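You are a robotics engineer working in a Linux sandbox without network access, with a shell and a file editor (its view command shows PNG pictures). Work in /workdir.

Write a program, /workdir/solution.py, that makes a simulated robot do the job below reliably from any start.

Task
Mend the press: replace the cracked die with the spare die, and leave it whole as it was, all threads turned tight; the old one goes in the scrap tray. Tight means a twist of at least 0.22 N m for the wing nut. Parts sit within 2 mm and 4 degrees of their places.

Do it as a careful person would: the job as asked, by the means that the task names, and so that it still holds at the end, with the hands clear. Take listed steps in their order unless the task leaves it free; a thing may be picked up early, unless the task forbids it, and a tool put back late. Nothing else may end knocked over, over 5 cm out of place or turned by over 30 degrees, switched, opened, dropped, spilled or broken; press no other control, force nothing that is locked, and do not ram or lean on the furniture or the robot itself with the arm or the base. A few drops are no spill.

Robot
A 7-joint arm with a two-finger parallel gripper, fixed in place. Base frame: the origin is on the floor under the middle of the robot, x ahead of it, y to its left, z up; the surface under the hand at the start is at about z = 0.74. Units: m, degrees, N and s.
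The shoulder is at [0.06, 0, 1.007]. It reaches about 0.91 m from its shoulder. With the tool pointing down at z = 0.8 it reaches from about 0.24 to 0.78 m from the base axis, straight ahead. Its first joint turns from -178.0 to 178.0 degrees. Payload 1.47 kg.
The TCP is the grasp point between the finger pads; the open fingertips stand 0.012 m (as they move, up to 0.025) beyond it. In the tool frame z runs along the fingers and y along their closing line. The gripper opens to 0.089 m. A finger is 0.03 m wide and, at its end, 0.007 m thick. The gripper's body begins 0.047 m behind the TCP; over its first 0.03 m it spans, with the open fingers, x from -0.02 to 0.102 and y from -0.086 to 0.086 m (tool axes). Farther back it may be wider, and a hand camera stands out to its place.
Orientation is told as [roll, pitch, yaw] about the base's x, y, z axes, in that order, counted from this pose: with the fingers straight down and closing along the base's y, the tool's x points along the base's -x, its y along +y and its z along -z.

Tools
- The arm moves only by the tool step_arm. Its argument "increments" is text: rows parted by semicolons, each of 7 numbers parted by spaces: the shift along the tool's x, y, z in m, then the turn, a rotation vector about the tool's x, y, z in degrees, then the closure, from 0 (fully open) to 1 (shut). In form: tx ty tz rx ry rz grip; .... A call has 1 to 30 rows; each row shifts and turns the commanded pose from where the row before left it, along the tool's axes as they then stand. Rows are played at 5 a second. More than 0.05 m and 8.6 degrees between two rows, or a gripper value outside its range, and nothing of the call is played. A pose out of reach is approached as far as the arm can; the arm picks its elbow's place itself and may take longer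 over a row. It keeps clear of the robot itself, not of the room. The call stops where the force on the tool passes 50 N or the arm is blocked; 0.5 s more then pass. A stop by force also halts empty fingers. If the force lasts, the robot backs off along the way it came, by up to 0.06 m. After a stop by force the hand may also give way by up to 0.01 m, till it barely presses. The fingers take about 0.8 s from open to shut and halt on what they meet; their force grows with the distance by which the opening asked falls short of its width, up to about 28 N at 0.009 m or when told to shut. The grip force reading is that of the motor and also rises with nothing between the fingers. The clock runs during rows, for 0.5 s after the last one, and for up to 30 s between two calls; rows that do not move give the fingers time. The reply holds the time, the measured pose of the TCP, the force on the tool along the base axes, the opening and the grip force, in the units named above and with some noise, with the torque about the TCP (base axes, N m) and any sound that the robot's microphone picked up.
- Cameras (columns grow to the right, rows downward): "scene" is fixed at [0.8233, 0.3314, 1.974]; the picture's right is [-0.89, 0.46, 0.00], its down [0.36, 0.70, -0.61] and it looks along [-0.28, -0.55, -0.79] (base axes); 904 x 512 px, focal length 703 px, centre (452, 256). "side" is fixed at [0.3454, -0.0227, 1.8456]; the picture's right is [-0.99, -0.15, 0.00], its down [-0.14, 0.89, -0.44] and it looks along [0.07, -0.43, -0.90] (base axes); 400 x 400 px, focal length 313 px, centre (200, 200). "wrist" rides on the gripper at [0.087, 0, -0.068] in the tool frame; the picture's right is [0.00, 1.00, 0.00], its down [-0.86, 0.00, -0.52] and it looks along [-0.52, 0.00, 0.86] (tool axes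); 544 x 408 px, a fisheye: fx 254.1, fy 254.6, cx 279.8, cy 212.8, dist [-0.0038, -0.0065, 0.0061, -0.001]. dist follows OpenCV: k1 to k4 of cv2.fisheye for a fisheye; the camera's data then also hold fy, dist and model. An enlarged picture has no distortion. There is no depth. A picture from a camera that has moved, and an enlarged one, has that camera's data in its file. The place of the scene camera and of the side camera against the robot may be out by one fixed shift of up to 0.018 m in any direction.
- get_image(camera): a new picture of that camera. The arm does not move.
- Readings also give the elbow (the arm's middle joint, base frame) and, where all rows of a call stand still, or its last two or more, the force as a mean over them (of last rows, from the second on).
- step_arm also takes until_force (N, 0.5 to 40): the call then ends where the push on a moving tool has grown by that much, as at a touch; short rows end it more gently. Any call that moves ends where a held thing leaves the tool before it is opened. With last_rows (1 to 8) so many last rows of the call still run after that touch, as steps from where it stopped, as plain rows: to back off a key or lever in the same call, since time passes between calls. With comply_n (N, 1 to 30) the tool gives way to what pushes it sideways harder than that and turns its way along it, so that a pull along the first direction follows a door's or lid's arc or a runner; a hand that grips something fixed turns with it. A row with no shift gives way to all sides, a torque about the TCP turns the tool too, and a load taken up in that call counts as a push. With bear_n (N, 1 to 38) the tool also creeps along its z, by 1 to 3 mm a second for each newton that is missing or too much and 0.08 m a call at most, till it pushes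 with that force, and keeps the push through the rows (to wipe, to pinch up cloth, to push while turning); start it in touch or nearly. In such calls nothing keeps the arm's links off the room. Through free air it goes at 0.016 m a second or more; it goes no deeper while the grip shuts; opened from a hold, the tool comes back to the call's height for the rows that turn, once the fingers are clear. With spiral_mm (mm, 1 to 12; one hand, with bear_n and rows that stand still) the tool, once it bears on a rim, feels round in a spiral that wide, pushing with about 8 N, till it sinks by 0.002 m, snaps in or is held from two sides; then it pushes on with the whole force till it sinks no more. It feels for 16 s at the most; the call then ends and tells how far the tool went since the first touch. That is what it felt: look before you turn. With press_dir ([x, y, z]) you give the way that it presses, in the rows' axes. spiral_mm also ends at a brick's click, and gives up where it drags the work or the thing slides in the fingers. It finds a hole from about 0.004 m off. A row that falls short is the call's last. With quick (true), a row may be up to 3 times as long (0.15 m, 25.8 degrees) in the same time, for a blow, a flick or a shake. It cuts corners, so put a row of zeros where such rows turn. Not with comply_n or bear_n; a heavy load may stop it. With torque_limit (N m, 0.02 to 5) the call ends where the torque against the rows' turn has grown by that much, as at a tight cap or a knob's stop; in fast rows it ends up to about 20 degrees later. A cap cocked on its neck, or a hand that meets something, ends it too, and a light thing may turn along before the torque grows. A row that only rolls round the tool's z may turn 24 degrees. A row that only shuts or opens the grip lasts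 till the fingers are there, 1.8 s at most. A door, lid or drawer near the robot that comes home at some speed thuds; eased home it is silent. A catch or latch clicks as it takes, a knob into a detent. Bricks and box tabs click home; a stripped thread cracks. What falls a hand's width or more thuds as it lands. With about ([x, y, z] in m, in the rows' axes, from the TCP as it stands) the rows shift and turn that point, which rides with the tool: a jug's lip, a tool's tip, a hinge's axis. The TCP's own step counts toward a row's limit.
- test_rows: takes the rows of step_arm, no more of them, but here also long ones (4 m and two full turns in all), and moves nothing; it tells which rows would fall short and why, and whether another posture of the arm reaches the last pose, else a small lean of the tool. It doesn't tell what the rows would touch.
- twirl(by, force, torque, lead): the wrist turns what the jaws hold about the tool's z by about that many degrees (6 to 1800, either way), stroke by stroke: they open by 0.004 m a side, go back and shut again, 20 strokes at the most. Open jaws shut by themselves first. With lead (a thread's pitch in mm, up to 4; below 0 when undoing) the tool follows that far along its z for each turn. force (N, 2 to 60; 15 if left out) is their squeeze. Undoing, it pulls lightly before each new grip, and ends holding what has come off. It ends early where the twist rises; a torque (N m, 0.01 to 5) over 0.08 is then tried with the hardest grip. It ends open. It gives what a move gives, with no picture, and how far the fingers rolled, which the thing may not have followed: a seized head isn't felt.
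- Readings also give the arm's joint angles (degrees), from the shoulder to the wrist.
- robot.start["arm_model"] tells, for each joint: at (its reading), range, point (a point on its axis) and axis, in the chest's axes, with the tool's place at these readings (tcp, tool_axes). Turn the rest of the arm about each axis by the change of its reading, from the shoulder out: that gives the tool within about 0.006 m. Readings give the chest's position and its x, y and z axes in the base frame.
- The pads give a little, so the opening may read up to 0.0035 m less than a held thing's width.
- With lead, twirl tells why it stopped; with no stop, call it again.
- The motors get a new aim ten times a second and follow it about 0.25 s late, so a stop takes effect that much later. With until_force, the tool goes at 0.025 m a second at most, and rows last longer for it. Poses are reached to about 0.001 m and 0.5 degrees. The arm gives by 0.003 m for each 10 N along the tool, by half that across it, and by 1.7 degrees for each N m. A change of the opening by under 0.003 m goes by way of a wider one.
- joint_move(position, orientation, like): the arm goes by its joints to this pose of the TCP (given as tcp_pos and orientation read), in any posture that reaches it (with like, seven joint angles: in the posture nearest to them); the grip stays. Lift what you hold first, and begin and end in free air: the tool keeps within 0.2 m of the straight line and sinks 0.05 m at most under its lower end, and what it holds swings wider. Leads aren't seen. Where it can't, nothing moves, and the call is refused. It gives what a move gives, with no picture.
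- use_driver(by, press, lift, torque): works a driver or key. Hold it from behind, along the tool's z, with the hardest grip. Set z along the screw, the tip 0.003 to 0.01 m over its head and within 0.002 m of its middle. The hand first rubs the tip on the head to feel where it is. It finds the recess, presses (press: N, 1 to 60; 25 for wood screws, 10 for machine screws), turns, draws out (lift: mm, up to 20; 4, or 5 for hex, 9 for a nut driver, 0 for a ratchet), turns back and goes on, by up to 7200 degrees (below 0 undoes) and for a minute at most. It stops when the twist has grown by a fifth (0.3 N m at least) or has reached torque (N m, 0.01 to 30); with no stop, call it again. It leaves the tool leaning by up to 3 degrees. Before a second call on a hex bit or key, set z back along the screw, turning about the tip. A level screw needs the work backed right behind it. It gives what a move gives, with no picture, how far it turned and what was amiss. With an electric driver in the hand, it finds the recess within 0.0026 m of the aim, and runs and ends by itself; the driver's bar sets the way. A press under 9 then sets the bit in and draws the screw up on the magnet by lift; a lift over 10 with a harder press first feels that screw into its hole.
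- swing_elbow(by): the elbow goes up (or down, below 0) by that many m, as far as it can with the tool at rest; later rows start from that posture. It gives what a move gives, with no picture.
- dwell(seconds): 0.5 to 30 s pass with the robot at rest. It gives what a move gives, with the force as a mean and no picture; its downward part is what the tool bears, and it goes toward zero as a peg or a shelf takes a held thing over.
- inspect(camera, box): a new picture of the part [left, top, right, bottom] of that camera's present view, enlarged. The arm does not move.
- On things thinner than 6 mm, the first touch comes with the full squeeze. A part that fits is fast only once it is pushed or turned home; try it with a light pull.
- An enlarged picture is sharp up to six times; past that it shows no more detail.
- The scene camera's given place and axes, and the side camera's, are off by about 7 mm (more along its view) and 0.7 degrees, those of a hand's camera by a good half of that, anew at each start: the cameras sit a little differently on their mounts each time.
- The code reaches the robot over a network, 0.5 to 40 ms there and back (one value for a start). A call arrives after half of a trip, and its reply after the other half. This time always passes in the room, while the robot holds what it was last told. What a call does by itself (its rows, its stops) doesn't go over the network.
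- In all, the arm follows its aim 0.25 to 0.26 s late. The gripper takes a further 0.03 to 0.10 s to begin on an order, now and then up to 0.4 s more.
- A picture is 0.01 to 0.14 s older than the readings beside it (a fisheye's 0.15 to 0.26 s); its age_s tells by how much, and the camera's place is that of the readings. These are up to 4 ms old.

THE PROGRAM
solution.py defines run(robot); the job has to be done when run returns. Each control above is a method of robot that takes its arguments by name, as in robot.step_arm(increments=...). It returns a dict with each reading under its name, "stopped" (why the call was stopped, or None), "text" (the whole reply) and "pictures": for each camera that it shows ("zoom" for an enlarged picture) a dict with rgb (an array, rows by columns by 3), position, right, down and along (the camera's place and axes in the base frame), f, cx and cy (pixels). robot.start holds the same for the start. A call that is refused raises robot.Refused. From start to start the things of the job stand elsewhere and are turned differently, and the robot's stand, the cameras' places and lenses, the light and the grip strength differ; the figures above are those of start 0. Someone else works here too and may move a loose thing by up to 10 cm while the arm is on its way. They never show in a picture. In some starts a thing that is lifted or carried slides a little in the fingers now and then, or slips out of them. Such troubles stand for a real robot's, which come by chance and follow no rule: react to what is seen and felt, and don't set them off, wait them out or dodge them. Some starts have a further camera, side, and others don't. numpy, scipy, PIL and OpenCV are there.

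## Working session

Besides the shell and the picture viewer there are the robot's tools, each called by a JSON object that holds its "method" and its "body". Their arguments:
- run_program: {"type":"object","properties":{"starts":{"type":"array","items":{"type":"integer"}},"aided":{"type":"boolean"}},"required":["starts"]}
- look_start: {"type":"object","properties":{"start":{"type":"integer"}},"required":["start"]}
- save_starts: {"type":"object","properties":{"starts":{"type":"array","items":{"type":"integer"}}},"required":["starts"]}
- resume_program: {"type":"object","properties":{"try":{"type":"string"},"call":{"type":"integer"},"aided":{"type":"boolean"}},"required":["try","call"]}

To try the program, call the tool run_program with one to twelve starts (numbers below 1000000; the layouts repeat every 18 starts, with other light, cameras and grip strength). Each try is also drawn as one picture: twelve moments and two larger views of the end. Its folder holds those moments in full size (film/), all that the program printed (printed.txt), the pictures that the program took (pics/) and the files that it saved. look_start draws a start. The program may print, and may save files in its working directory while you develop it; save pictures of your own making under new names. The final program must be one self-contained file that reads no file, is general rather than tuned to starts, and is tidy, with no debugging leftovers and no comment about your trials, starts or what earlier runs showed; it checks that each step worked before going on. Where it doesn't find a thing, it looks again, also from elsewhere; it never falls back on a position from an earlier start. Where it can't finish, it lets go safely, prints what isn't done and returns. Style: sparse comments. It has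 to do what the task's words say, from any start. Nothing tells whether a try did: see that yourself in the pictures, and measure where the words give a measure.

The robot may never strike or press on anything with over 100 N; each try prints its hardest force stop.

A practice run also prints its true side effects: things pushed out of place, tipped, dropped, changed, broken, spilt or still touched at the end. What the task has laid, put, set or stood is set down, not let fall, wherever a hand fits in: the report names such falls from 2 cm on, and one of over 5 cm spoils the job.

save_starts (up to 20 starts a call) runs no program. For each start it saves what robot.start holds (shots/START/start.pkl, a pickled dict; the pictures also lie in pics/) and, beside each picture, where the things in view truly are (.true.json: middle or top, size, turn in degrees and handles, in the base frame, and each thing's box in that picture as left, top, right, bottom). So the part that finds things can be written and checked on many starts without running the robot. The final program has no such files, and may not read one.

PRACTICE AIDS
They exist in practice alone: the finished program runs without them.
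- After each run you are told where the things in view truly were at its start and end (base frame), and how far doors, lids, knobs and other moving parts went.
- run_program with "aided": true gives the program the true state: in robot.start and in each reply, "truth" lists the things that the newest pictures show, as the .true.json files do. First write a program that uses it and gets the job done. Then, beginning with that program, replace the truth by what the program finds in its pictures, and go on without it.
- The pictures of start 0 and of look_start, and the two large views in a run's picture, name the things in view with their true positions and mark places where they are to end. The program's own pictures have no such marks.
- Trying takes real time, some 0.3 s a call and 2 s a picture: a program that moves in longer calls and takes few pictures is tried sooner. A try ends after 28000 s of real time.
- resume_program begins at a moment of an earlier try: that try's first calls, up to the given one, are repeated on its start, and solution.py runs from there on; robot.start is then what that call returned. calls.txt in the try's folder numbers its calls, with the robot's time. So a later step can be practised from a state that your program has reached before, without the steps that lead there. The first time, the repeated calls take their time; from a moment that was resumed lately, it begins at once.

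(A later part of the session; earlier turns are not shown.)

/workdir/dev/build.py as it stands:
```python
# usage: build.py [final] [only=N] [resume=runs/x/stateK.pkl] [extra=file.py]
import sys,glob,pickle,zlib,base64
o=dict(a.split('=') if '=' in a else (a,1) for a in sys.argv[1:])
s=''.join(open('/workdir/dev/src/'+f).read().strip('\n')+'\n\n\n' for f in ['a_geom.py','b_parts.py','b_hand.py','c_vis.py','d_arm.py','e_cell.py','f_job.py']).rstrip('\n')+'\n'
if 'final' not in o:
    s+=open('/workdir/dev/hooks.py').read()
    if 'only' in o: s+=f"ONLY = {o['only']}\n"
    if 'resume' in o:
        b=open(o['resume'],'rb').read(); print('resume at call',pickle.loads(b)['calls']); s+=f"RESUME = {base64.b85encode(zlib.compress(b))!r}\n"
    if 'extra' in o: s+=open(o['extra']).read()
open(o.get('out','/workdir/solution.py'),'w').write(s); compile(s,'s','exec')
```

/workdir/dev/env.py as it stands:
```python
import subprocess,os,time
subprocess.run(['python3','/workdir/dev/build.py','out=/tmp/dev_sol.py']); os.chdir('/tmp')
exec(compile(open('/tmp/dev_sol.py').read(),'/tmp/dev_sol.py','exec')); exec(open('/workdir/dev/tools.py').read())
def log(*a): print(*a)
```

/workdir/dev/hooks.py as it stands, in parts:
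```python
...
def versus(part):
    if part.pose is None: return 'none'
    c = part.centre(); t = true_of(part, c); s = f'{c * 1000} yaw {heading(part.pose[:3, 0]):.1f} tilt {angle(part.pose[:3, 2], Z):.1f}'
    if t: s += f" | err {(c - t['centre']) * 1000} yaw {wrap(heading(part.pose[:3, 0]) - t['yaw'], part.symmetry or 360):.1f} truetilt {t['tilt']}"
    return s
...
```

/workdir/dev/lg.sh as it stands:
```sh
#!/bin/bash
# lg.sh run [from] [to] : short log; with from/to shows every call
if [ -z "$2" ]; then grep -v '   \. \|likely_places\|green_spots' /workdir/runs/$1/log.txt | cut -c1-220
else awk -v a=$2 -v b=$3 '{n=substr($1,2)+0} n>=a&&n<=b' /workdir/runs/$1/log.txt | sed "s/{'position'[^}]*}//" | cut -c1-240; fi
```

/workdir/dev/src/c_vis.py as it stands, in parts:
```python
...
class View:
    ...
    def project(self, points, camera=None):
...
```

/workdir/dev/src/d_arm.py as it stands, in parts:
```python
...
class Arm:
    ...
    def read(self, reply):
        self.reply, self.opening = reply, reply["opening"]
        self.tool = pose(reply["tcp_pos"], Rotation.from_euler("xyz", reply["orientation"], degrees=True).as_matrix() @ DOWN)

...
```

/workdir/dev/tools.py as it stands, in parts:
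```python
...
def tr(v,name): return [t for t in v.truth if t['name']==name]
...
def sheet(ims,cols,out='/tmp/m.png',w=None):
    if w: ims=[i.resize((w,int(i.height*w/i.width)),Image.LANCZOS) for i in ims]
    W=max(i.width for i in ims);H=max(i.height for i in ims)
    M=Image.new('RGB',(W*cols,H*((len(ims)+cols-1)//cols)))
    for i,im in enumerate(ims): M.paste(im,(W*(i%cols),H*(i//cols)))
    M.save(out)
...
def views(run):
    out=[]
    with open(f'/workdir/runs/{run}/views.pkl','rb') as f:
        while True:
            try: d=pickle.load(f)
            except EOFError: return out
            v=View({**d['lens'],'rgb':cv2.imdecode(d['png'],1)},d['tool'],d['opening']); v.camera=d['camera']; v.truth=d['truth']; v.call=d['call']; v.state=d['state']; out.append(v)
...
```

```bash
cd /workdir; dev/lg.sh 022_start41 | grep -v "SLID\|settle" | sed 's/truetilt/tt/' | cut -c1-200 | tail -42 | head -34; grep -n "=====" runs/022_start32/log.txt | tr '\n' ' '; grep "False" runs/022_start32/log.txt | cut -c1-200
```

```text
[188 336] sight_held barrel [ 283.63 -359.57  826.88] yaw 0.1 tilt 0.1 | err [-0.37 -0.57 -1.12] yaw -177.9 tt 0 inhand [-0.48  0.03 88.33] [ -0.02   0.01 -57.3 ] (0.1s) [0.85]
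[193 342] sight barrel True [ 283.49 -360.34  782.94] yaw 0.2 tilt 0.0 | err [-0.51 -0.34 -1.06] yaw -177.8 tt 0 (0.1s) [0.85]
[193 342] ===== 5 scrap cracked die
[193 342] choose cracked die (8, 0, None) (0.4s) []
[198 348] sight cracked die True [ 473.73 -409.79  813.62] yaw 45.4 tilt 0.1 | err [-0.27  0.21 -1.38] yaw 0.4 tt 0 (0.1s) [0.9]
[202 354] choose cracked die (8, 0, (array([ 0.31, -0.56,  0.75]), -45)) (0.2s) []
[206 360] sight_held cracked die [ 314.5  -563.54  798.89] yaw -44.7 tilt 0.2 | err [ 0.5  -0.54 -1.11] yaw 0.3 tt 0 inhand [-0.26  0.04 26.71] [ -0.17   0.12 -57.3 ] (0.0s) [0.88]
[211 366] sight cracked die True [ 314.49 -562.73  754.16] yaw -44.7 tilt 0.1 | err [-0.51  0.27 -0.84] yaw 0.3 tt 0 (0.1s) [0.89]
[211 366] ===== 6 put_on spare die
[211 366] choose spare die (-49, 0, (array([ 0.47, -0.41,  0.81]), 105)) (1.1s) []
[216 373] sight spare die True [ 691.61 -288.45  749.47] yaw 48.5 tilt 0.1 | err [-0.39 -0.45 -1.53] yaw 0.5 tt 0 (0.1s) [0.94]
[226 388] sight_held spare die [ 476.39 -409.99  843.01] yaw 104.9 tilt 0.3 | err [ 0.39  0.01 -0.99] yaw -0.1 tt 0 inhand [ 0.03 -0.1  25.99] [ -0.15  -0.08 -57.3 ] (0.0s) [0.76]
[226 388] sight press True [ 474.01 -409.27  834.45] yaw 45.2 tilt 0.0 | err [ 0.01  0.73 -1.55] yaw 0.2 tt 0 (0.1s) [0.72]
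[235 398] sight spare die True [ 473.73 -410.32  813.81] yaw 105.0 tilt 0.1 | err [-0.27 -0.32 -1.19] yaw 0.0 tt 0 (0.1s) [0.9]
[235 398] ===== 7 put_on barrel
[235 398] choose barrel (-52, 0, (array([ 0.47, -0.41,  0.82]), 45)) (1.8s) []
[240 405] sight barrel True [ 283.75 -360.67  783.2 ] yaw 0.2 tilt 0.1 | err [-0.25 -0.67 -0.8 ] yaw -177.8 tt 0 (0.1s) [0.83]
[248 417] sight_held barrel [ 473.28 -409.23  887.89] yaw 45.2 tilt 0.1 | err [ 0.28 -0.23 -1.11] yaw -177.8 tt 0 inhand [-0.46  0.03 88.2 ] [  0.1   -0.03 -57.3 ] (0.0s) [0.84]
[248 417] sight press True [ 474.14 -410.14  834.45] yaw 45.2 tilt 0.0 | err [ 0.14 -0.14 -1.55] yaw 0.2 tt 0 (0.0s) [0.79]
[257 426] sight barrel True [ 473.48 -409.13  861.  ] yaw 46.9 tilt 0.0 | err [-0.52 -0.13 -1.  ] yaw -176.1 tt 0 (0.1s) [0.87]
[257 426] ===== 8 put_on bridge
[257 426] choose bridge (-30, 0, (array([ 0.47, -0.41,  0.9 ]), 45)) (0.0s) []
[262 432] sight bridge True [ 543.74 -150.23  786.6 ] yaw 60.1 tilt 0.1 | err [-0.26 -0.23 -1.4 ] yaw 0.1 tt 0 (0.1s) [0.79]
[270 444] sight_held bridge [ 473.39 -409.76  979.99] yaw 45.4 tilt 0.1 | err [ 0.39  0.24 -2.01] yaw 0.4 tt 0 inhand [ 0.47  0.   84.34] [  0.02  -0.   -57.3 ] (0.1s) [0.78]
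[270 444] sight press True [ 473.66 -410.76  834.45] yaw 45.3 tilt 0.0 | err [-0.34 -0.76 -1.55] yaw 0.3 tt 0 (0.1s) [0.83]
[276 453] sight bridge True [ 473.15 -410.15  935.07] yaw 45.3 tilt 0.2 | err [ 0.15 -0.15 -0.93] yaw 0.3 tt 0 (0.1s) [0.78]
[276 453] ===== 9 put_on first wing nut
[276 453] choose first wing nut (-60, 0, (array([ 0.43, -0.45,  0.92]), 45)) (0.2s) []
[280 458] sight first wing nut False [ 354.49 -300.71  751.18] yaw 120.1 tilt 0.2 | err [ 61.49 -45.71   0.18] yaw 4.1 tt 0 (0.4s) [0.01 0.07 0.13 0.05 0.04 0.01]
[291 470] find first wing nut [ 413.15 -239.87  749.8 ] yaw 120.3 tilt 0.0 | err [-0.85  0.13 -1.2 ] yaw 0.3 tt 0 (5.2s) [0.27 0.17 0.14 0.17 0.16 0.36 0.39 0.27]
[291 470] choose first wing nut None (0.2s) []
[291 470] choose first wing nut None (0.2s) []
[291 470] Traceback (most recent call last):
  File "solution.py", line 1274, in run
1:[0 0] ===== 0 survey_table 35:[29 48] ===== 1 take_off first wing nut 99:[84 157] ===== 2 take_off second wing nut 181:[147 277] ===== 3 take_off bridge 205:[166 303] ===== 4 take_off barrel 228:[185 330] ===== 5 scrap cracked die 252:[204 354] ===== 6 put_on spare die 299:[241 397] ===== 7 put_on barrel 326:[263 428] ===== 8 put_on bridge 353:[285 457] ===== 9 put_on first wing nut 432:[356 580] ===== 10 put_on second wing nut 579:[472 753] ===== 11 tighten first wing nut 1052:[730 1046] ===== 12 tighten second wing nut 1307:[982 1316] ===== 13 tighten first wing nut 1472:[1068 1403] ===== 14 tighten second wing nut [361 587] sight second wing nut False [ 379.76 -277.22  750.89] yaw -30.3 tilt 0.1 | err [16.76 62.78 -0.11] yaw -0.3 truetilt 0 (0.4s) [0.01 0.01 0.03 0.01 0.02 0.01]
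[388 620] sight second wing nut False [ 249.23 -173.71  749.7 ] yaw 62.8 tilt 0.0 | err [-113.77  166.29   -1.3 ] yaw -87.2 truetilt 0 (0.4s) [0.04 0.07 0.08 0.03 0.09 0.11]
```

```bash
cd /workdir; grep "likely" runs/022_start41/log.txt | tail -4 | cut -c1-200; grep "likely\|find" runs/022_start32/log.txt | tail -12 | cut -c1-200; cat > /tmp/t.py <<'EOF'
exec(open('/workdir/dev/env.py').read())
ims=[]
for run,a,b in (('022_start41',281,292),('022_start32',362,400)):
    for v in views(run):
        if a<=v.call<=b and v.lens.get('model')=='fisheye' and len(ims)<6:
            im=Image.fromarray(v.rgb); dr=ImageDraw.Draw(im); dr.text((5,5),f'{run} {v.call}')
            for t in tr(v,'wing nut'):
                p=v.project(np.array(t['centre'])); dr.ellipse([p[0]-22,p[1]-22,p[0]+22,p[1]+22],outline=(0,255,0))
            ims.append(im)
sheet(ims,3)
EOF
python3 /tmp/t.py
```

```text
[25 37] likely_places spare die 25 [(0.25, [0.693, -0.288]), (0.25, [0.75, -0.544]), (0.23, [0.854, -0.397])] (1.6s) []
[28 48] likely_places spare die 16 [(0.35, [0.692, -0.287]), (0.24, [0.368, -0.531]), (0.22, [0.768, -0.514])] (0.7s) []
[284 463] likely_places first wing nut 20 [(0.44, [0.224, -0.135]), (0.42, [0.442, -0.368]), (0.41, [0.424, -0.413])] (1.6s) []
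[290 470] likely_places first wing nut 23 [(0.42, [0.412, -0.241]), (0.39, [0.181, -0.171]), (0.38, [0.181, -0.17])] (1.9s) []
[25 37] likely_places spare die 25 [(0.33, [0.515, -0.319]), (0.25, [0.043, -0.879]), (0.23, [0.876, -0.608])] (1.6s) []
[25 37] likely_places spare die 25 [(0.43, [0.518, -0.318]), (0.25, [0.219, -0.16]), (0.25, [0.488, -0.388])] (1.6s) []
[25 37] likely_places spare die 25 [(0.34, [0.517, -0.319]), (0.26, [0.827, -0.36]), (0.26, [0.733, -0.53])] (1.7s) []
[28 48] likely_places spare die 17 [(0.43, [0.517, -0.318]), (0.24, [0.4, -0.415]), (0.23, [0.336, -0.597])] (0.7s) []
[29 48] find spare die [ 516.77 -318.61  749.87] yaw 17.9 tilt 0.0 | err [-0.23  0.39 -1.13] yaw -0.1 truetilt 0 (7.6s) [0.85 0.71 0.85 0.71 0.49]
[363 590] likely_places second wing nut 22 [(0.45, [0.411, -0.421]), (0.39, [0.441, -0.394]), (0.35, [0.39, -0.433])] (2.0s) []
[369 597] likely_places second wing nut 18 [(0.29, [0.306, -0.369]), (0.28, [0.365, -0.307]), (0.28, [0.2, -0.174])] (1.8s) []
[375 605] likely_places second wing nut 21 [(0.49, [0.404, -0.412]), (0.41, [0.407, -0.501]), (0.41, [0.83, -0.686])] (1.8s) []
[381 612] likely_places second wing nut 20 [(0.44, [0.289, -0.082]), (0.38, [0.403, -0.412]), (0.38, [0.266, -0.161])] (1.7s) []
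[384 612] find second wing nut [ 249.23 -173.71  749.7 ] yaw 62.8 tilt 0.0 | err [-113.77  166.29   -1.3 ] yaw -87.2 truetilt 0 (11.9s) [0.35 0.42 0.31 0.33 0.39 0.34 0.34 0.24]
[392 626] likely_places second wing nut 21 [(0.33, [0.17, -0.171]), (0.31, [0.365, -0.341]), (0.29, [0.406, -0.24])] (1.7s) []
[394 626] find second wing nut [ 363.31 -340.14  749.69] yaw 150.4 tilt 0.0 | err [ 0.31 -0.14 -1.31] yaw 0.4 truetilt 0 (2.5s) [0.28 0.16 0.15 0.11 0.17 0.61 0.61 0.61]
```

View /tmp/m.png

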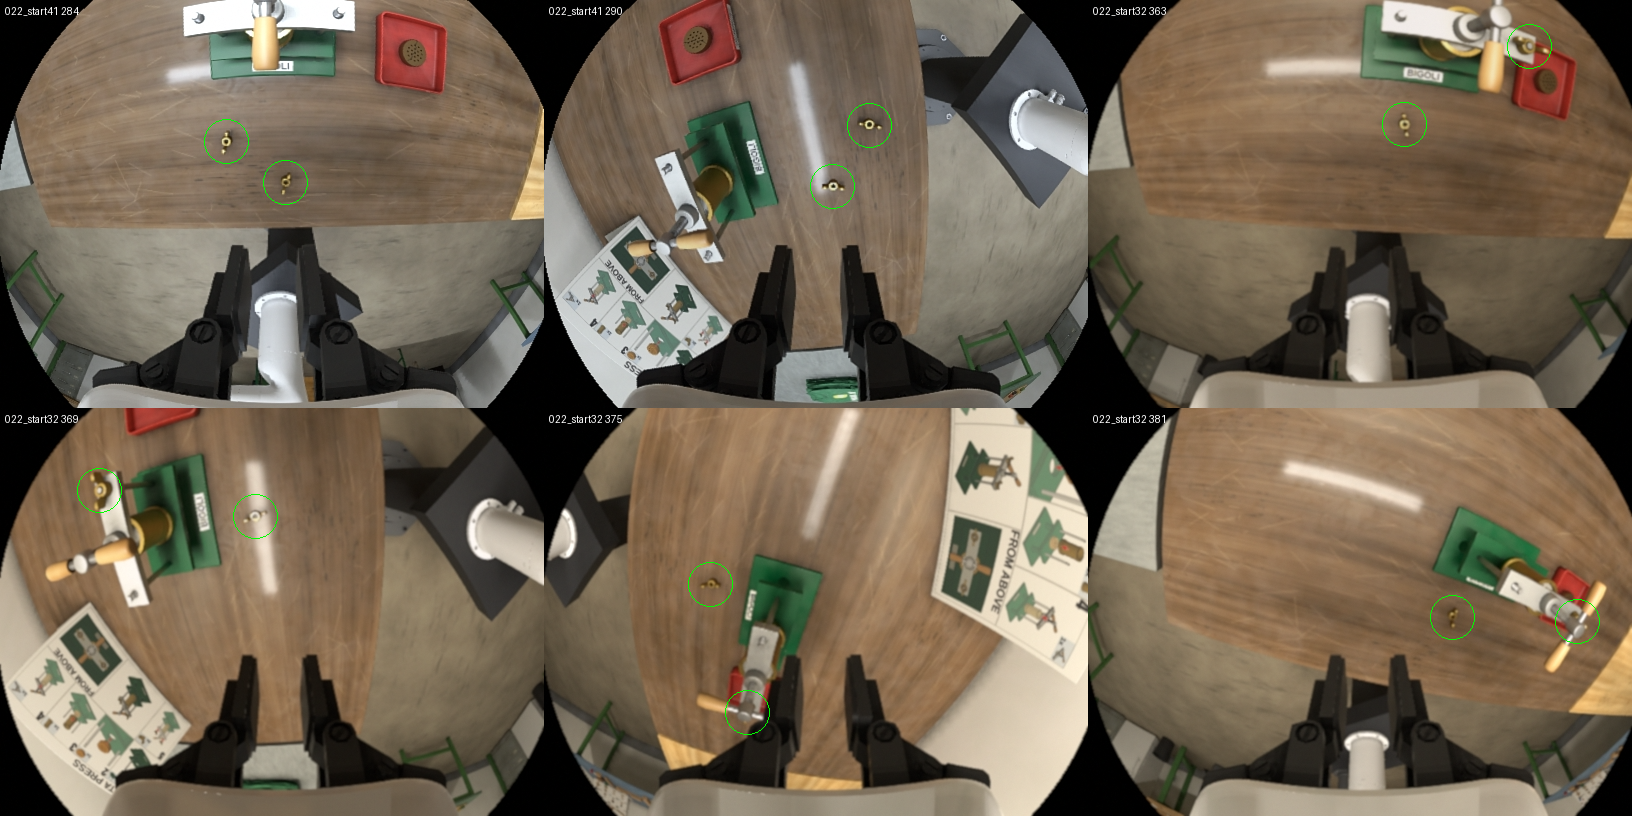

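```bash
cd /workdir; grep SLID runs/022_start25/log.txt | cut -c1-120; dev/lg.sh 022_start25 180 187 | cut -c1-150;  dev/lg.sh 022_start25 271 277 | cut -c1-150; grep SLID runs/022_start41/log.txt | cut -c1-120 | head
```

```text
[73 139]       SLID first wing nut [ 0.71  0.22 -2.37] [0.525, -0.015, 0.936] 0
[74 141]       SLID first wing nut [ 0.66  0.22 -2.37] [0.525, -0.015, 0.936] 0
[75 141]       SLID first wing nut [ 0.71  0.22 -2.37] [0.525, -0.015, 0.936] 0
[113 213]       SLID second wing nut [ 0.01  0.12 -2.  ] [0.525, 0.105, 0.932] 0
[139 265]       SLID second wing nut [-0.38 -0.02 -2.  ] [0.525, 0.105, 0.936] 0
[140 266]       SLID second wing nut [-0.4   0.07 -2.  ] [0.525, 0.105, 0.936] 0
[141 267]       SLID second wing nut [-0.33 -0.01 -2.  ] [0.525, 0.105, 0.936] 0
[171 314]       SLID bridge [-0.2   0.21 -2.04] [0.585, 0.265, 0.789] 0
[231 400]       SLID spare die [-0.72  0.33 -2.04] [0.525, 0.044, 0.978] 0
[232 402]       SLID spare die [ 0.16  0.28 -2.15] [0.525, 0.046, 0.844] 0
[274 455]       SLID bridge [-0.16  0.23 -2.36] [0.583, 0.266, 1.013] 0
[279 460]       SLID bridge [-0.3  -0.12 -2.08] [0.525, 0.045, 0.965] 0
[307 496]       SLID first wing nut [-0.57  0.27 10.51] [0.526, -0.017, 0.945] 13
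[308 497]       SLID first wing nut [-0.69  0.54 10.39] [0.527, -0.016, 0.943] 13
[180 326]    . step_ 1  [0.5258, 0.044, 0.9548] [0.0, 0.0, -140.9] F [-0.4, 0.2, 0.6] M [0.04, -0.03, 0.02] op 0.0692 j -7.0 -33.7  
[181 328]    . step_ 10 {'until_force': 5} [0.5253, 0.045, 0.9052] [0.0, -0.1, -140.9] F [-0.4, -0.3, 0.0] M [0.02, 0.01, 0.01] op 0.0692 j -6.9 -34.0
[181 328] settle [0.31 0.51 0.11] [-0.14  0.14 -0.08] (0.0s) []
[182 330]    . step_ 2  [0.5252, 0.0452, 0.9053] [0.1, -0.1, -140.9] F [-0.05, 0.07, 0.08] M [0.03, 0.02, 0.0] op 0.0491 j -6.8 -33.9  
[183 331]    . step_ 5 {'until_force': 14} [0.5254, 0.0449, 0.923] [0.1, -0.1, -140.9] F [0.4, 0.2, -3.6] M [0.01, 0.0, 0.01] op 0.0491 j -6.8 -33.7  
[183 331] choose barrel (39, 0, (array([0.39, 0.1 , 0.74]), 60)) (0.6s) []
[184 333]    . step_ 5  [0.5242, 0.0445, 1.055] [0.0, -0.2, -140.9] F [-0.1, 0.1, -3.9] M [-0.03, 0.02, 0.0] op 0.0488 j -6.3 -33.3  
[185 335]    . joint 1  [0.3859, 0.1056, 1.0531] [0.2, -0.1, -172.7] F [-0.4, -0.8, -2.9] M [-0.01, -0.01, -0.03] op 0.0484 j 0.8 10.4  
[186 337]    . step_ 8  [0.3865, 0.1055, 0.8719] [0.2, -0.1, -172.6] F [-0.4, 0.6, -3.6] M [0.02, -0.02, 0.0] op 0.0484 j 1.5 10.3  
[187 337] sight_held barrel [387.03 105.28 824.42] yaw 60.0 tilt 1.6 | err [ 0.03  0.28 -1.58] yaw -173.0 truetilt 2 inhand [ 1.75  0.34 91.47] [ -1.5
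[271 450]    . step_ 9 {'until_force': 5} [0.5852, 0.2655, 0.8415] [0.0, 0.0, -120.2] F [0.0, 0.4, 0.3] M [0.01, -0.01, 0.01] op 0.036 j 1.7 -32.3  
[271 450] settle [ 0.39  0.16 -0.17] [ 0.01 -0.03 -0.09] (0.0s) []
[272 451]    . step_ 2  [0.5851, 0.2656, 0.8417] [0.0, 0.1, -120.2] F [-0.34, -0.05, 0.08] M [0.01, -0.01, -0.01] op 0.0181 j 1.7 -32.3  
[273 453]    . step_ 6 {'until_force': 14} [0.5851, 0.2657, 0.8623] [0.0, 0.1, -120.2] F [0.5, -0.9, -2.7] M [0.0, -0.02, -0.07] op 0.0181 j 1.8 -32.3
[274 455]    . step_ 7  [0.5831, 0.2666, 1.0656] [0.0, 0.0, -120.2] F [-0.5, -0.9, -2.8] M [-0.03, 0.01, 0.02] op 0.0181 j 2.9 -32.2  
[274 455]       SLID bridge [-0.16  0.23 -2.36] [0.583, 0.266, 1.013] 0
[275 457]    . joint 1  [0.525, 0.0447, 1.0673] [0.2, -0.1, -179.8] F [-0.5, 0.0, -4.0] M [0.02, 0.05, -0.01] op 0.0181 j -8.8 5.7  
[276 458]    . step_ 3  [0.5252, 0.0444, 1.0352] [0.2, 0.0, -179.7] F [0.1, -0.7, -3.9] M [-0.01, -0.02, 0.02] op 0.0181 j -8.7 5.6  
[277 458] sight_held bridge [523.82  44.33 980.43] yaw 87.5 tilt 0.5 | err [-0.18  0.33 -1.57] yaw 0.5 truetilt 1 inhand [-1.77 -0.07 85.29] [  0.59  
[277 458] sight press True [525.21  45.49 834.25] yaw 90.3 tilt 0.0 | err [ 0.21  0.49 -1.75] yaw 0.3 truetilt 0 (0.1s) [0.75]
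[104 186]       SLID second wing nut [ 0.98  0.   -1.94] [0.516, -0.368, 0.93] 0
[116 215]       SLID second wing nut [ 1.32 -0.2  -1.85] [0.516, -0.368, 0.932] 0
[122 229]       SLID second wing nut [ 0.18 -0.18 -2.14] [0.516, -0.368, 0.933] 0
[143 271]       SLID second wing nut [ 0.88 -0.65 -1.94] [0.516, -0.367, 0.937] 0
[146 276]       SLID second wing nut [ 0.78  0.22 -1.94] [0.516, -0.365, 1.021] 1
[266 439]       SLID bridge [-0.68 -0.02 -2.  ] [0.544, -0.15, 0.809] 0
[267 440]       SLID bridge [-0.15 -0.04 -2.  ] [0.543, -0.15, 1.014] 0
[269 444]       SLID bridge [-0.26  0.46 -2.3 ] [0.473, -0.41, 0.982] 0
[271 445]       SLID bridge [-0.21  0.27 -2.01] [0.473, -0.411, 0.982] 0
[273 450]       SLID bridge [-0.68 -0.73 -1.82] [0.474, -0.41, 0.937] 1
```

```bash
cd /workdir; dev/lg.sh 022_start32 290 472 | grep -v "SLID\|settle\|choose\|likely" | grep "sight\|bear\|torque\|=====\|until" | sed 's/truetilt/tt/' | cut -c1-165; head -c 2500 runs/022_start32/printed.txt
```

```text
[291 465]    . step_ 7 {'until_force': 5} [0.318, -0.3351, 0.779] [-0.1, 0.1, 120.1] F [0.0, -0.6, 0.3] M [0.02, 0.02, -0.02] op 0.022 j -2.2 6.7  
[296 471]    . step_ 6 {'until_force': 14} [0.3179, -0.3359, 0.7971] [-0.1, 0.2, 120.5] F [1.0, 0.0, -0.3] M [0.0, 0.03, -0.03] op 0.0038 j -2.4 6.3  
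[300 476] sight_held first wing nut [ 395.29 -488.57  959.18] yaw 45.7 tilt 1.0 | err [ 0.29  0.43 -0.82] yaw 0.7 tt 1 inhand [-0.03  0.03 38.77] [  1.04  -0.35 -57.
[300 476] sight press True [ 438.06 -445.28  834.35] yaw 45.1 tilt 0.0 | err [ 0.06  0.72 -1.65] yaw 0.1 tt 0 (0.4s) [0.63 0.63 0.34 0.34 0.23 0.24]
[304 482]    . step_ 10 {'until_force': 3} [0.3963, -0.4874, 0.9631] [-0.6, 0.9, 44.8] F [0.4, -0.4, 0.1] M [0.05, -0.07, -0.01] op 0.0038 j -4.6 79.2 STOP stopped i
[305 483]    . step_ 5 {'bear_n': 4} [0.3965, -0.4878, 0.9628] [-1.2, 0.3, -26.2] F [0.3, -0.4, 5.6] M [0.12, 0.09, 0.04] op 0.0038 j -16.5 147.2  
[307 486]    . step_ 4 {'until_force': 2} [0.3965, -0.4879, 0.9628] [-1.2, 0.2, -26.2] F [0.3, 0.0, -0.5] M [-0.03, -0.01, 0.03] op 0.0038 j -16.6 147.2 STOP stopped
[310 493]    . step_ 12 {'bear_n': 4} [0.3966, -0.488, 0.9624] [-1.2, 0.2, -22.9] F [2.9, -1.1, 3.4] M [0.09, 0.13, 0.01] op 0.0039 j -21.2 142.5  
[312 496]    . step_ 4 {'until_force': 2} [0.3966, -0.488, 0.9624] [-1.2, 0.2, -23.0] F [0.5, 0.2, 0.1] M [0.0, 0.0, 0.01] op 0.0039 j -21.3 142.5 STOP stopped in ro
[315 504]    . step_ 13 {'bear_n': 4} [0.3966, -0.488, 0.961] [-0.9, 0.3, -23.6] F [1.8, 0.8, 3.8] M [0.12, 0.18, 0.03] op 0.0043 j -25.1 141.8  
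[317 506]    . step_ 4 {'until_force': 2} [0.3965, -0.488, 0.961] [-0.8, 0.1, -23.6] F [3.4, -0.8, 0.5] M [0.07, 0.05, 0.04] op 0.0043 j -25.2 141.7 STOP stopped in 
[320 514]    . step_ 13 {'bear_n': 4} [0.3966, -0.4878, 0.9609] [-1.2, 0.2, -25.1] F [1.7, 0.9, 3.4] M [0.11, 0.06, 0.07] op 0.0041 j -31.3 141.6  
[325 518] sight first wing nut True [ 396.38 -488.23  932.24] yaw -25.0 tilt 1.3 | err [ 0.38 -0.23 -1.76] yaw 0.0 tt 0 (0.4s) [0.67 0.67 0.67 0.66 0.39 0.39]
[330 526] sight first wing nut True [ 395.54 -487.81  932.27] yaw -25.0 tilt 1.2 | err [-0.46  0.19 -1.73] yaw -0.0 tt 0 (0.4s) [0.67 0.67 0.67 0.35 0.67 0.37]
[332 529]    . step_ 7 {'until_force': 5} [0.3943, -0.4875, 0.9595] [0.7, -0.2, 155.1] F [1.0, 0.3, -0.2] M [-0.02, -0.01, 0.01] op 0.022 j -1.5 -30.5  
[335 534]    . step_ 9 {'torque_limit': 0.2} [0.3966, -0.4879, 0.9596] [-0.9, 0.2, -25.6] F [1.0, -2.6, -0.3] M [0.07, 0.12, 0.03] op 0.0039 j -28.0 142.9  
[338 541]    . step_ 9 {'torque_limit': 0.2} [0.397, -0.4884, 0.9602] [-0.5, 0.0, -26.2] F [1.9, -1.2, 2.6] M [0.04, 0.07, 0.05] op 0.004 j -30.2 142.5  
[341 548]    . step_ 8 {'torque_limit': 0.2} [0.396, -0.4878, 0.9588] [-0.8, 0.2, -25.9] F [0.8, -4.2, 0.1] M [0.06, 0.21, 0.04] op 0.0041 j -28.9 142.9  
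[344 555]    . step_ 9 {'torque_limit': 0.2} [0.3965, -0.4881, 0.9579] [-0.5, 0.2, -26.3] F [-1.8, -1.6, -0.2] M [0.06, 0.15, -0.01] op 0.0041 j -30.4 142.6  
[347 562]    . step_ 8 {'torque_limit': 0.2} [0.3959, -0.4877, 0.958] [-0.6, 0.2, -25.9] F [-1.0, -1.1, -0.6] M [0.03, 0.18, 0.01] op 0.0038 j -31.9 141.7  
[350 570]    . step_ 9 {'torque_limit': 0.2} [0.3963, -0.4878, 0.9563] [-0.6, 0.0, -26.3] F [0.6, 0.9, 0.0] M [0.02, -0.07, 0.01] op 0.004 j -31.2 142.3  
[353 577]    . step_ 6 {'torque_limit': 0.2} [0.396, -0.4877, 0.9586] [-0.3, 0.7, 41.1] F [-1.6, -0.2, 1.4] M [0.01, 0.03, 0.04] op 0.0041 j -20.8 78.1  
[356 580] sight first wing nut True [ 396.26 -488.24  929.62] yaw -138.7 tilt 1.8 | err [ 0.26 -0.24 -0.38] yaw 0.3 tt 0 (0.1s) [0.72]
[356 580] ===== 10 put_on second wing nut
[361 587] sight second wing nut False [ 379.76 -277.22  750.89] yaw -30.3 tilt 0.1 | err [16.76 62.78 -0.11] yaw -0.3 tt 0 (0.4s) [0.01 0.01 0.03 0.01 0.02 0.01]
[388 620] sight second wing nut False [ 249.23 -173.71  749.7 ] yaw 62.8 tilt 0.0 | err [-113.77  166.29   -1.3 ] yaw -87.2 tt 0 (0.4s) [0.04 0.07 0.08 0.03 0.09 0.1
[398 636] sight second wing nut True [ 362.64 -340.61  749.71] yaw 150.4 tilt 0.0 | err [-0.36 -0.61 -1.29] yaw 0.4 tt 0 (0.4s) [0.65 0.65 0.66 0.41 0.66 0.39]
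[400 638]    . step_ 7 {'until_force': 5} [0.3619, -0.3401, 0.7779] [0.0, 0.1, -29.5] F [-1.4, 0.4, -0.8] M [0.01, -0.02, -0.01] op 0.0218 j -0.9 160.8  
[403 642]    . step_ 6 {'until_force': 14} [0.3629, -0.3414, 0.798] [0.0, 0.0, -29.6] F [0.4, -0.5, 0.0] M [-0.03, 0.0, 0.02] op 0.0037 j -1.3 160.8  
[407 652] sight_held second wing nut [ 478.98 -405.51  959.39] yaw 45.1 tilt 1.1 | err [-1.02 -0.51 -1.61] yaw 0.1 tt 0 inhand [-0.26 -0.15 39.56] [  0.92   0.05 -57
[407 652] sight press True [ 438.32 -444.63  834.35] yaw 45.0 tilt 0.0 | err [ 0.32  1.37 -1.65] yaw 0.0 tt 0 (0.4s) [0.63 0.63 0.3  0.21 0.23 0.24]
[413 658]    . step_ 10 {'until_force': 3} [0.4814, -0.4015, 0.9692] [0.1, 1.0, -134.9] F [0.0, 0.6, 0.9] M [-0.01, 0.01, -0.02] op 0.0037 j -0.6 -89.6 STOP stopped 
[415 659] sight_held second wing nut [ 481.25 -401.74  941.74] yaw 45.2 tilt 0.6 | err [-0.75 -0.74 -2.26] yaw 0.2 tt 1 inhand [-1.06 -0.16 40.4 ] [  1.53   0.04 -57
[415 659] sight press True [ 438.32 -445.33  834.35] yaw 45.0 tilt 0.0 | err [ 0.32  0.67 -1.65] yaw 0.0 tt 0 (0.0s) [0.71]
[421 665]    . step_ 10 {'until_force': 3} [0.4803, -0.4039, 0.9681] [0.0, 1.7, -134.9] F [0.8, -0.4, -0.2] M [-0.02, 0.03, 0.03] op 0.0037 j -0.6 -90.3 STOP stopped
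[425 669]    . step_ 9 {'until_force': 3} [0.4813, -0.403, 0.9692] [0.0, 1.7, -134.9] F [-0.2, 0.2, 0.5] M [-0.02, 0.05, 0.01] op 0.0037 j -0.5 -90.2 STOP stopped in
[429 672]    . step_ 9 {'until_force': 3} [0.4804, -0.403, 0.9688] [0.1, 1.6, -134.9] F [-0.4, -1.8, 0.1] M [-0.02, 0.01, -0.04] op 0.0037 j -0.6 -90.2 STOP stopped 
[433 677]    . step_ 9 {'until_force': 3} [0.48, -0.4037, 0.9635] [0.0, 1.6, -134.9] F [0.1, -0.4, 0.2] M [-0.05, 0.09, -0.03] op 0.0037 j -0.6 -90.3 STOP stopped in
[434 681]    . step_ 17 {'bear_n': 4} [0.4806, -0.4037, 0.9623] [1.3, -1.2, -15.2] F [-3.9, 2.7, 3.2] M [-0.08, 0.01, 0.03] op 0.0037 j -36.0 140.2  
[439 686] sight second wing nut True [ 481.92 -403.28  932.63] yaw 165.1 tilt 2.8 | err [ 0.92 -0.28 -2.37] yaw 0.1 tt 0 (0.4s) [0.64 0.64 0.64 0.64 0.37 0.36]
[444 693] sight second wing nut True [ 479.23 -402.75  932.65] yaw 164.8 tilt 2.8 | err [-1.77  0.25 -2.35] yaw -0.2 tt 0 (0.4s) [0.59 0.59 0.59 0.32 0.3  0.27]
[446 696]    . step_ 7 {'until_force': 5} [0.4789, -0.403, 0.9607] [-1.2, -0.1, 164.7] F [-0.5, 0.1, 0.4] M [-0.02, -0.01, -0.01] op 0.022 j -2.3 -29.9  
[448 699]    . step_ 8 {'torque_limit': 0.2} [0.4823, -0.4036, 0.9601] [1.1, -0.8, -15.0] F [6.4, -1.3, 0.2] M [-0.08, -0.25, 0.03] op 0.0038 j -26.7 143.1  
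[451 707]    . step_ 9 {'torque_limit': 0.2} [0.4809, -0.4034, 0.9599] [1.1, -0.7, -15.1] F [6.7, -3.7, 0.1] M [-0.19, -0.27, 0.03] op 0.0037 j -27.6 142.9  
[454 714]    . step_ 9 {'torque_limit': 0.2} [0.482, -0.4027, 0.9591] [0.8, -0.8, -15.6] F [6.6, -3.2, 0.9] M [-0.14, -0.21, 0.05] op 0.0041 j -28.8 143.3  
[457 722]    . step_ 9 {'torque_limit': 0.2} [0.4814, -0.4029, 0.9583] [1.1, -0.6, -15.7] F [4.8, -0.8, -0.3] M [-0.15, -0.36, 0.03] op 0.0039 j -29.3 143.1  
[460 729]    . step_ 8 {'torque_limit': 0.2} [0.4801, -0.4023, 0.9576] [1.1, -0.5, -16.1] F [4.2, 0.1, -0.8] M [-0.06, -0.12, 0.02] op 0.0042 j -30.3 143.1  
[463 737]    . step_ 9 {'torque_limit': 0.2} [0.4809, -0.4026, 0.957] [1.1, -0.5, -16.3] F [5.1, -0.3, 0.2] M [-0.14, -0.29, 0.01] op 0.0039 j -30.6 143.3  
[466 744]    . step_ 8 {'torque_limit': 0.2} [0.4802, -0.4025, 0.9566] [1.1, -0.5, -16.4] F [2.7, 1.7, 2.4] M [-0.04, -0.29, 0.03] op 0.0042 j -33.5 142.5  
[469 750]    . step_ 3 {'torque_limit': 0.2} [0.4788, -0.4002, 0.9574] [-0.8, -0.8, 115.2] F [-3.0, 6.1, 1.9] M [-0.02, 0.03, 0.05] op 0.004 j -12.0 17.1  
[472 753] sight second wing nut True [ 479.97 -401.56  929.93] yaw 115.4 tilt 2.0 | err [-0.03  0.44 -1.07] yaw 0.4 tt 0 (0.4s) [0.69 0.71 0.71 0.71 0.37 0.39]
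[472 753] ===== 11 tighten first wing nut
twist 91 [0.03 0.01 0.04] 1.93
twist 101 [-0.01  0.05  0.04] 1.83
twist 110 [0.01 0.01 0.03] 1.83
twist 120 [0.05 0.05 0.05] 1.83
twist 130 [0.07 0.04 0.03] 1.73
twist 140 [0.06 0.   0.03] 1.73
twist 149 [0.   0.04 0.05] 1.73
twist -14 [0.07 0.04 0.01] 4.43
twist -5 [0.04 0.05 0.03] 4.43
twist 4 [0.03 0.01 0.04] 4.33
twist 14 [0.06 0.01 0.04] 4.33
twist 24 [0.02 0.02 0.07] 4.33
twist 33 [0.06 0.03 0.02] 4.23
twist 44 [0.1  0.   0.03] 4.23
twist 53 [0.03 0.04 0.02] 4.13
twist 63 [0.03 0.   0.05] 4.13
twist 72 [0.03 0.02 0.06] 4.03
twist 82 [0.08 0.05 0.03] 4.03
twist 91 [0.04 0.03 0.03] 4.13
twist 101 [0.03 0.   0.02] 4.13
twist 110 [0.07 0.01 0.03] 4.13
twist 120 [0.03 0.02 0.03] 4.03
twist 130 [0.05 0.05 0.05] 4.03
twist 139 [0.01 0.05 0.02] 4.03
twist 149 [0.01 0.06 0.02] 3.93
twist -15 [ 0.01 -0.01 -0.02] 4.43
twist -6 [0.04 0.04 0.08] 4.43
twist 4 [0.04 0.   0.05] 4.43
twist 13 [0.07 0.05 0.02] 4.33
twist 23 [0.03 0.05 0.05] 4.33
twist 32 [0.03 0.08 0.05] 4.23
twist 42 [0.02 0.   0.07] 4.23
twist 52 [0.07 0.03 0.01] 4.13
twist 62 [0.03 0.06 0.02] 4.13
twist 71 [0.04 0.03 0.04] 4.13
twist 81 [0.03 0.03 0.03] 4.03
twist 91 [0.01 0.03 0.02] 4.03
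twist 100 [0.01 0.05 0.01] 3.93
twist 110 [0.01 0.04 0.02] 3.93
twist 119 [0.04 0.03 0.04] 3.83
twist 129 [0.02 0.05 0.03] 3.83
twist 138 [0.04 0.06 0.04] 3.83
twist 148 [0.04 0.03 0.03] 3.72
twist -15 [0.02 0.04 0.07] 3.13
twist -6 [0.05 0.08 0.  ] 3.03
twist 4 [0.05 0.06 0.03] 3.03
twist 14 [0.04 0.02 0.03] 3.13
twist 23 [0.05 0.02 0.03] 3.03
twist 33 [0.07 0.04 0.02] 3.03
twist 42 [0.   0.05 0.05] 2.93
twist 52 [0.   0.07 0.06] 2.93
twist 61 [0.04 0.04 0.05] 2.83
twist 71 [0.04 0.02 0.05] 2.83
twist 80 [0.07 0.05 0.04] 2.83
twist 90 [0.07 0.05 0.04] 2.73
twist 100 [0.05 0.06 0.05] 2.73
twist 110 [0.09 0.07 0.07] 2.93
twist 119 [0.12 0.14 0.09] 2.83
twist 129 [0.21 0.21 0.13] 2.83
twist 134 [0.08 0.04 0.07] 2.83
twist 23 [-0.03 -0.02 -0.04] 2.21
twist 24 [-0.08 -0.03 -0.04] 2.21
twist 26 [-0.08 -0.04 -0.03] 2.21
twist 27 [-0.06 -0.06 -0.07] 2.21
twist 29 [-0.07  0.   -0.01] 2.21
twist 31 [-0.07 -0.04 -0.06] 2.21
twist 32 [-0.04 -0.07 -0.05] 2.21
twist 33 [-0.05 -0.06 -0.03] 2.21
twist 35 [-0.06 -0.07 -0.07] 2.21
twist 37 [-0.04 -0.02 -0.04] 2.21
twist 38 [-0.09 -0.07 -0.02] 2.21
twist 40 [-0.04 -0.05 -0.01] 2.11
twist 41 [-0.05 -0.07 -0.07] 2.11
twist 43 [-0.06 -0.05 -0.04] 2.11
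twist 44 [-0.05 -0.01 -0.03] 2.11
twist 45 [-0.04 -0.05 -0.07] 2.11
twist 46 [-0.06 -0.05 -0.02] 2.11
twist 47 [-0.04 -0.06 -0.04] 2.11
```

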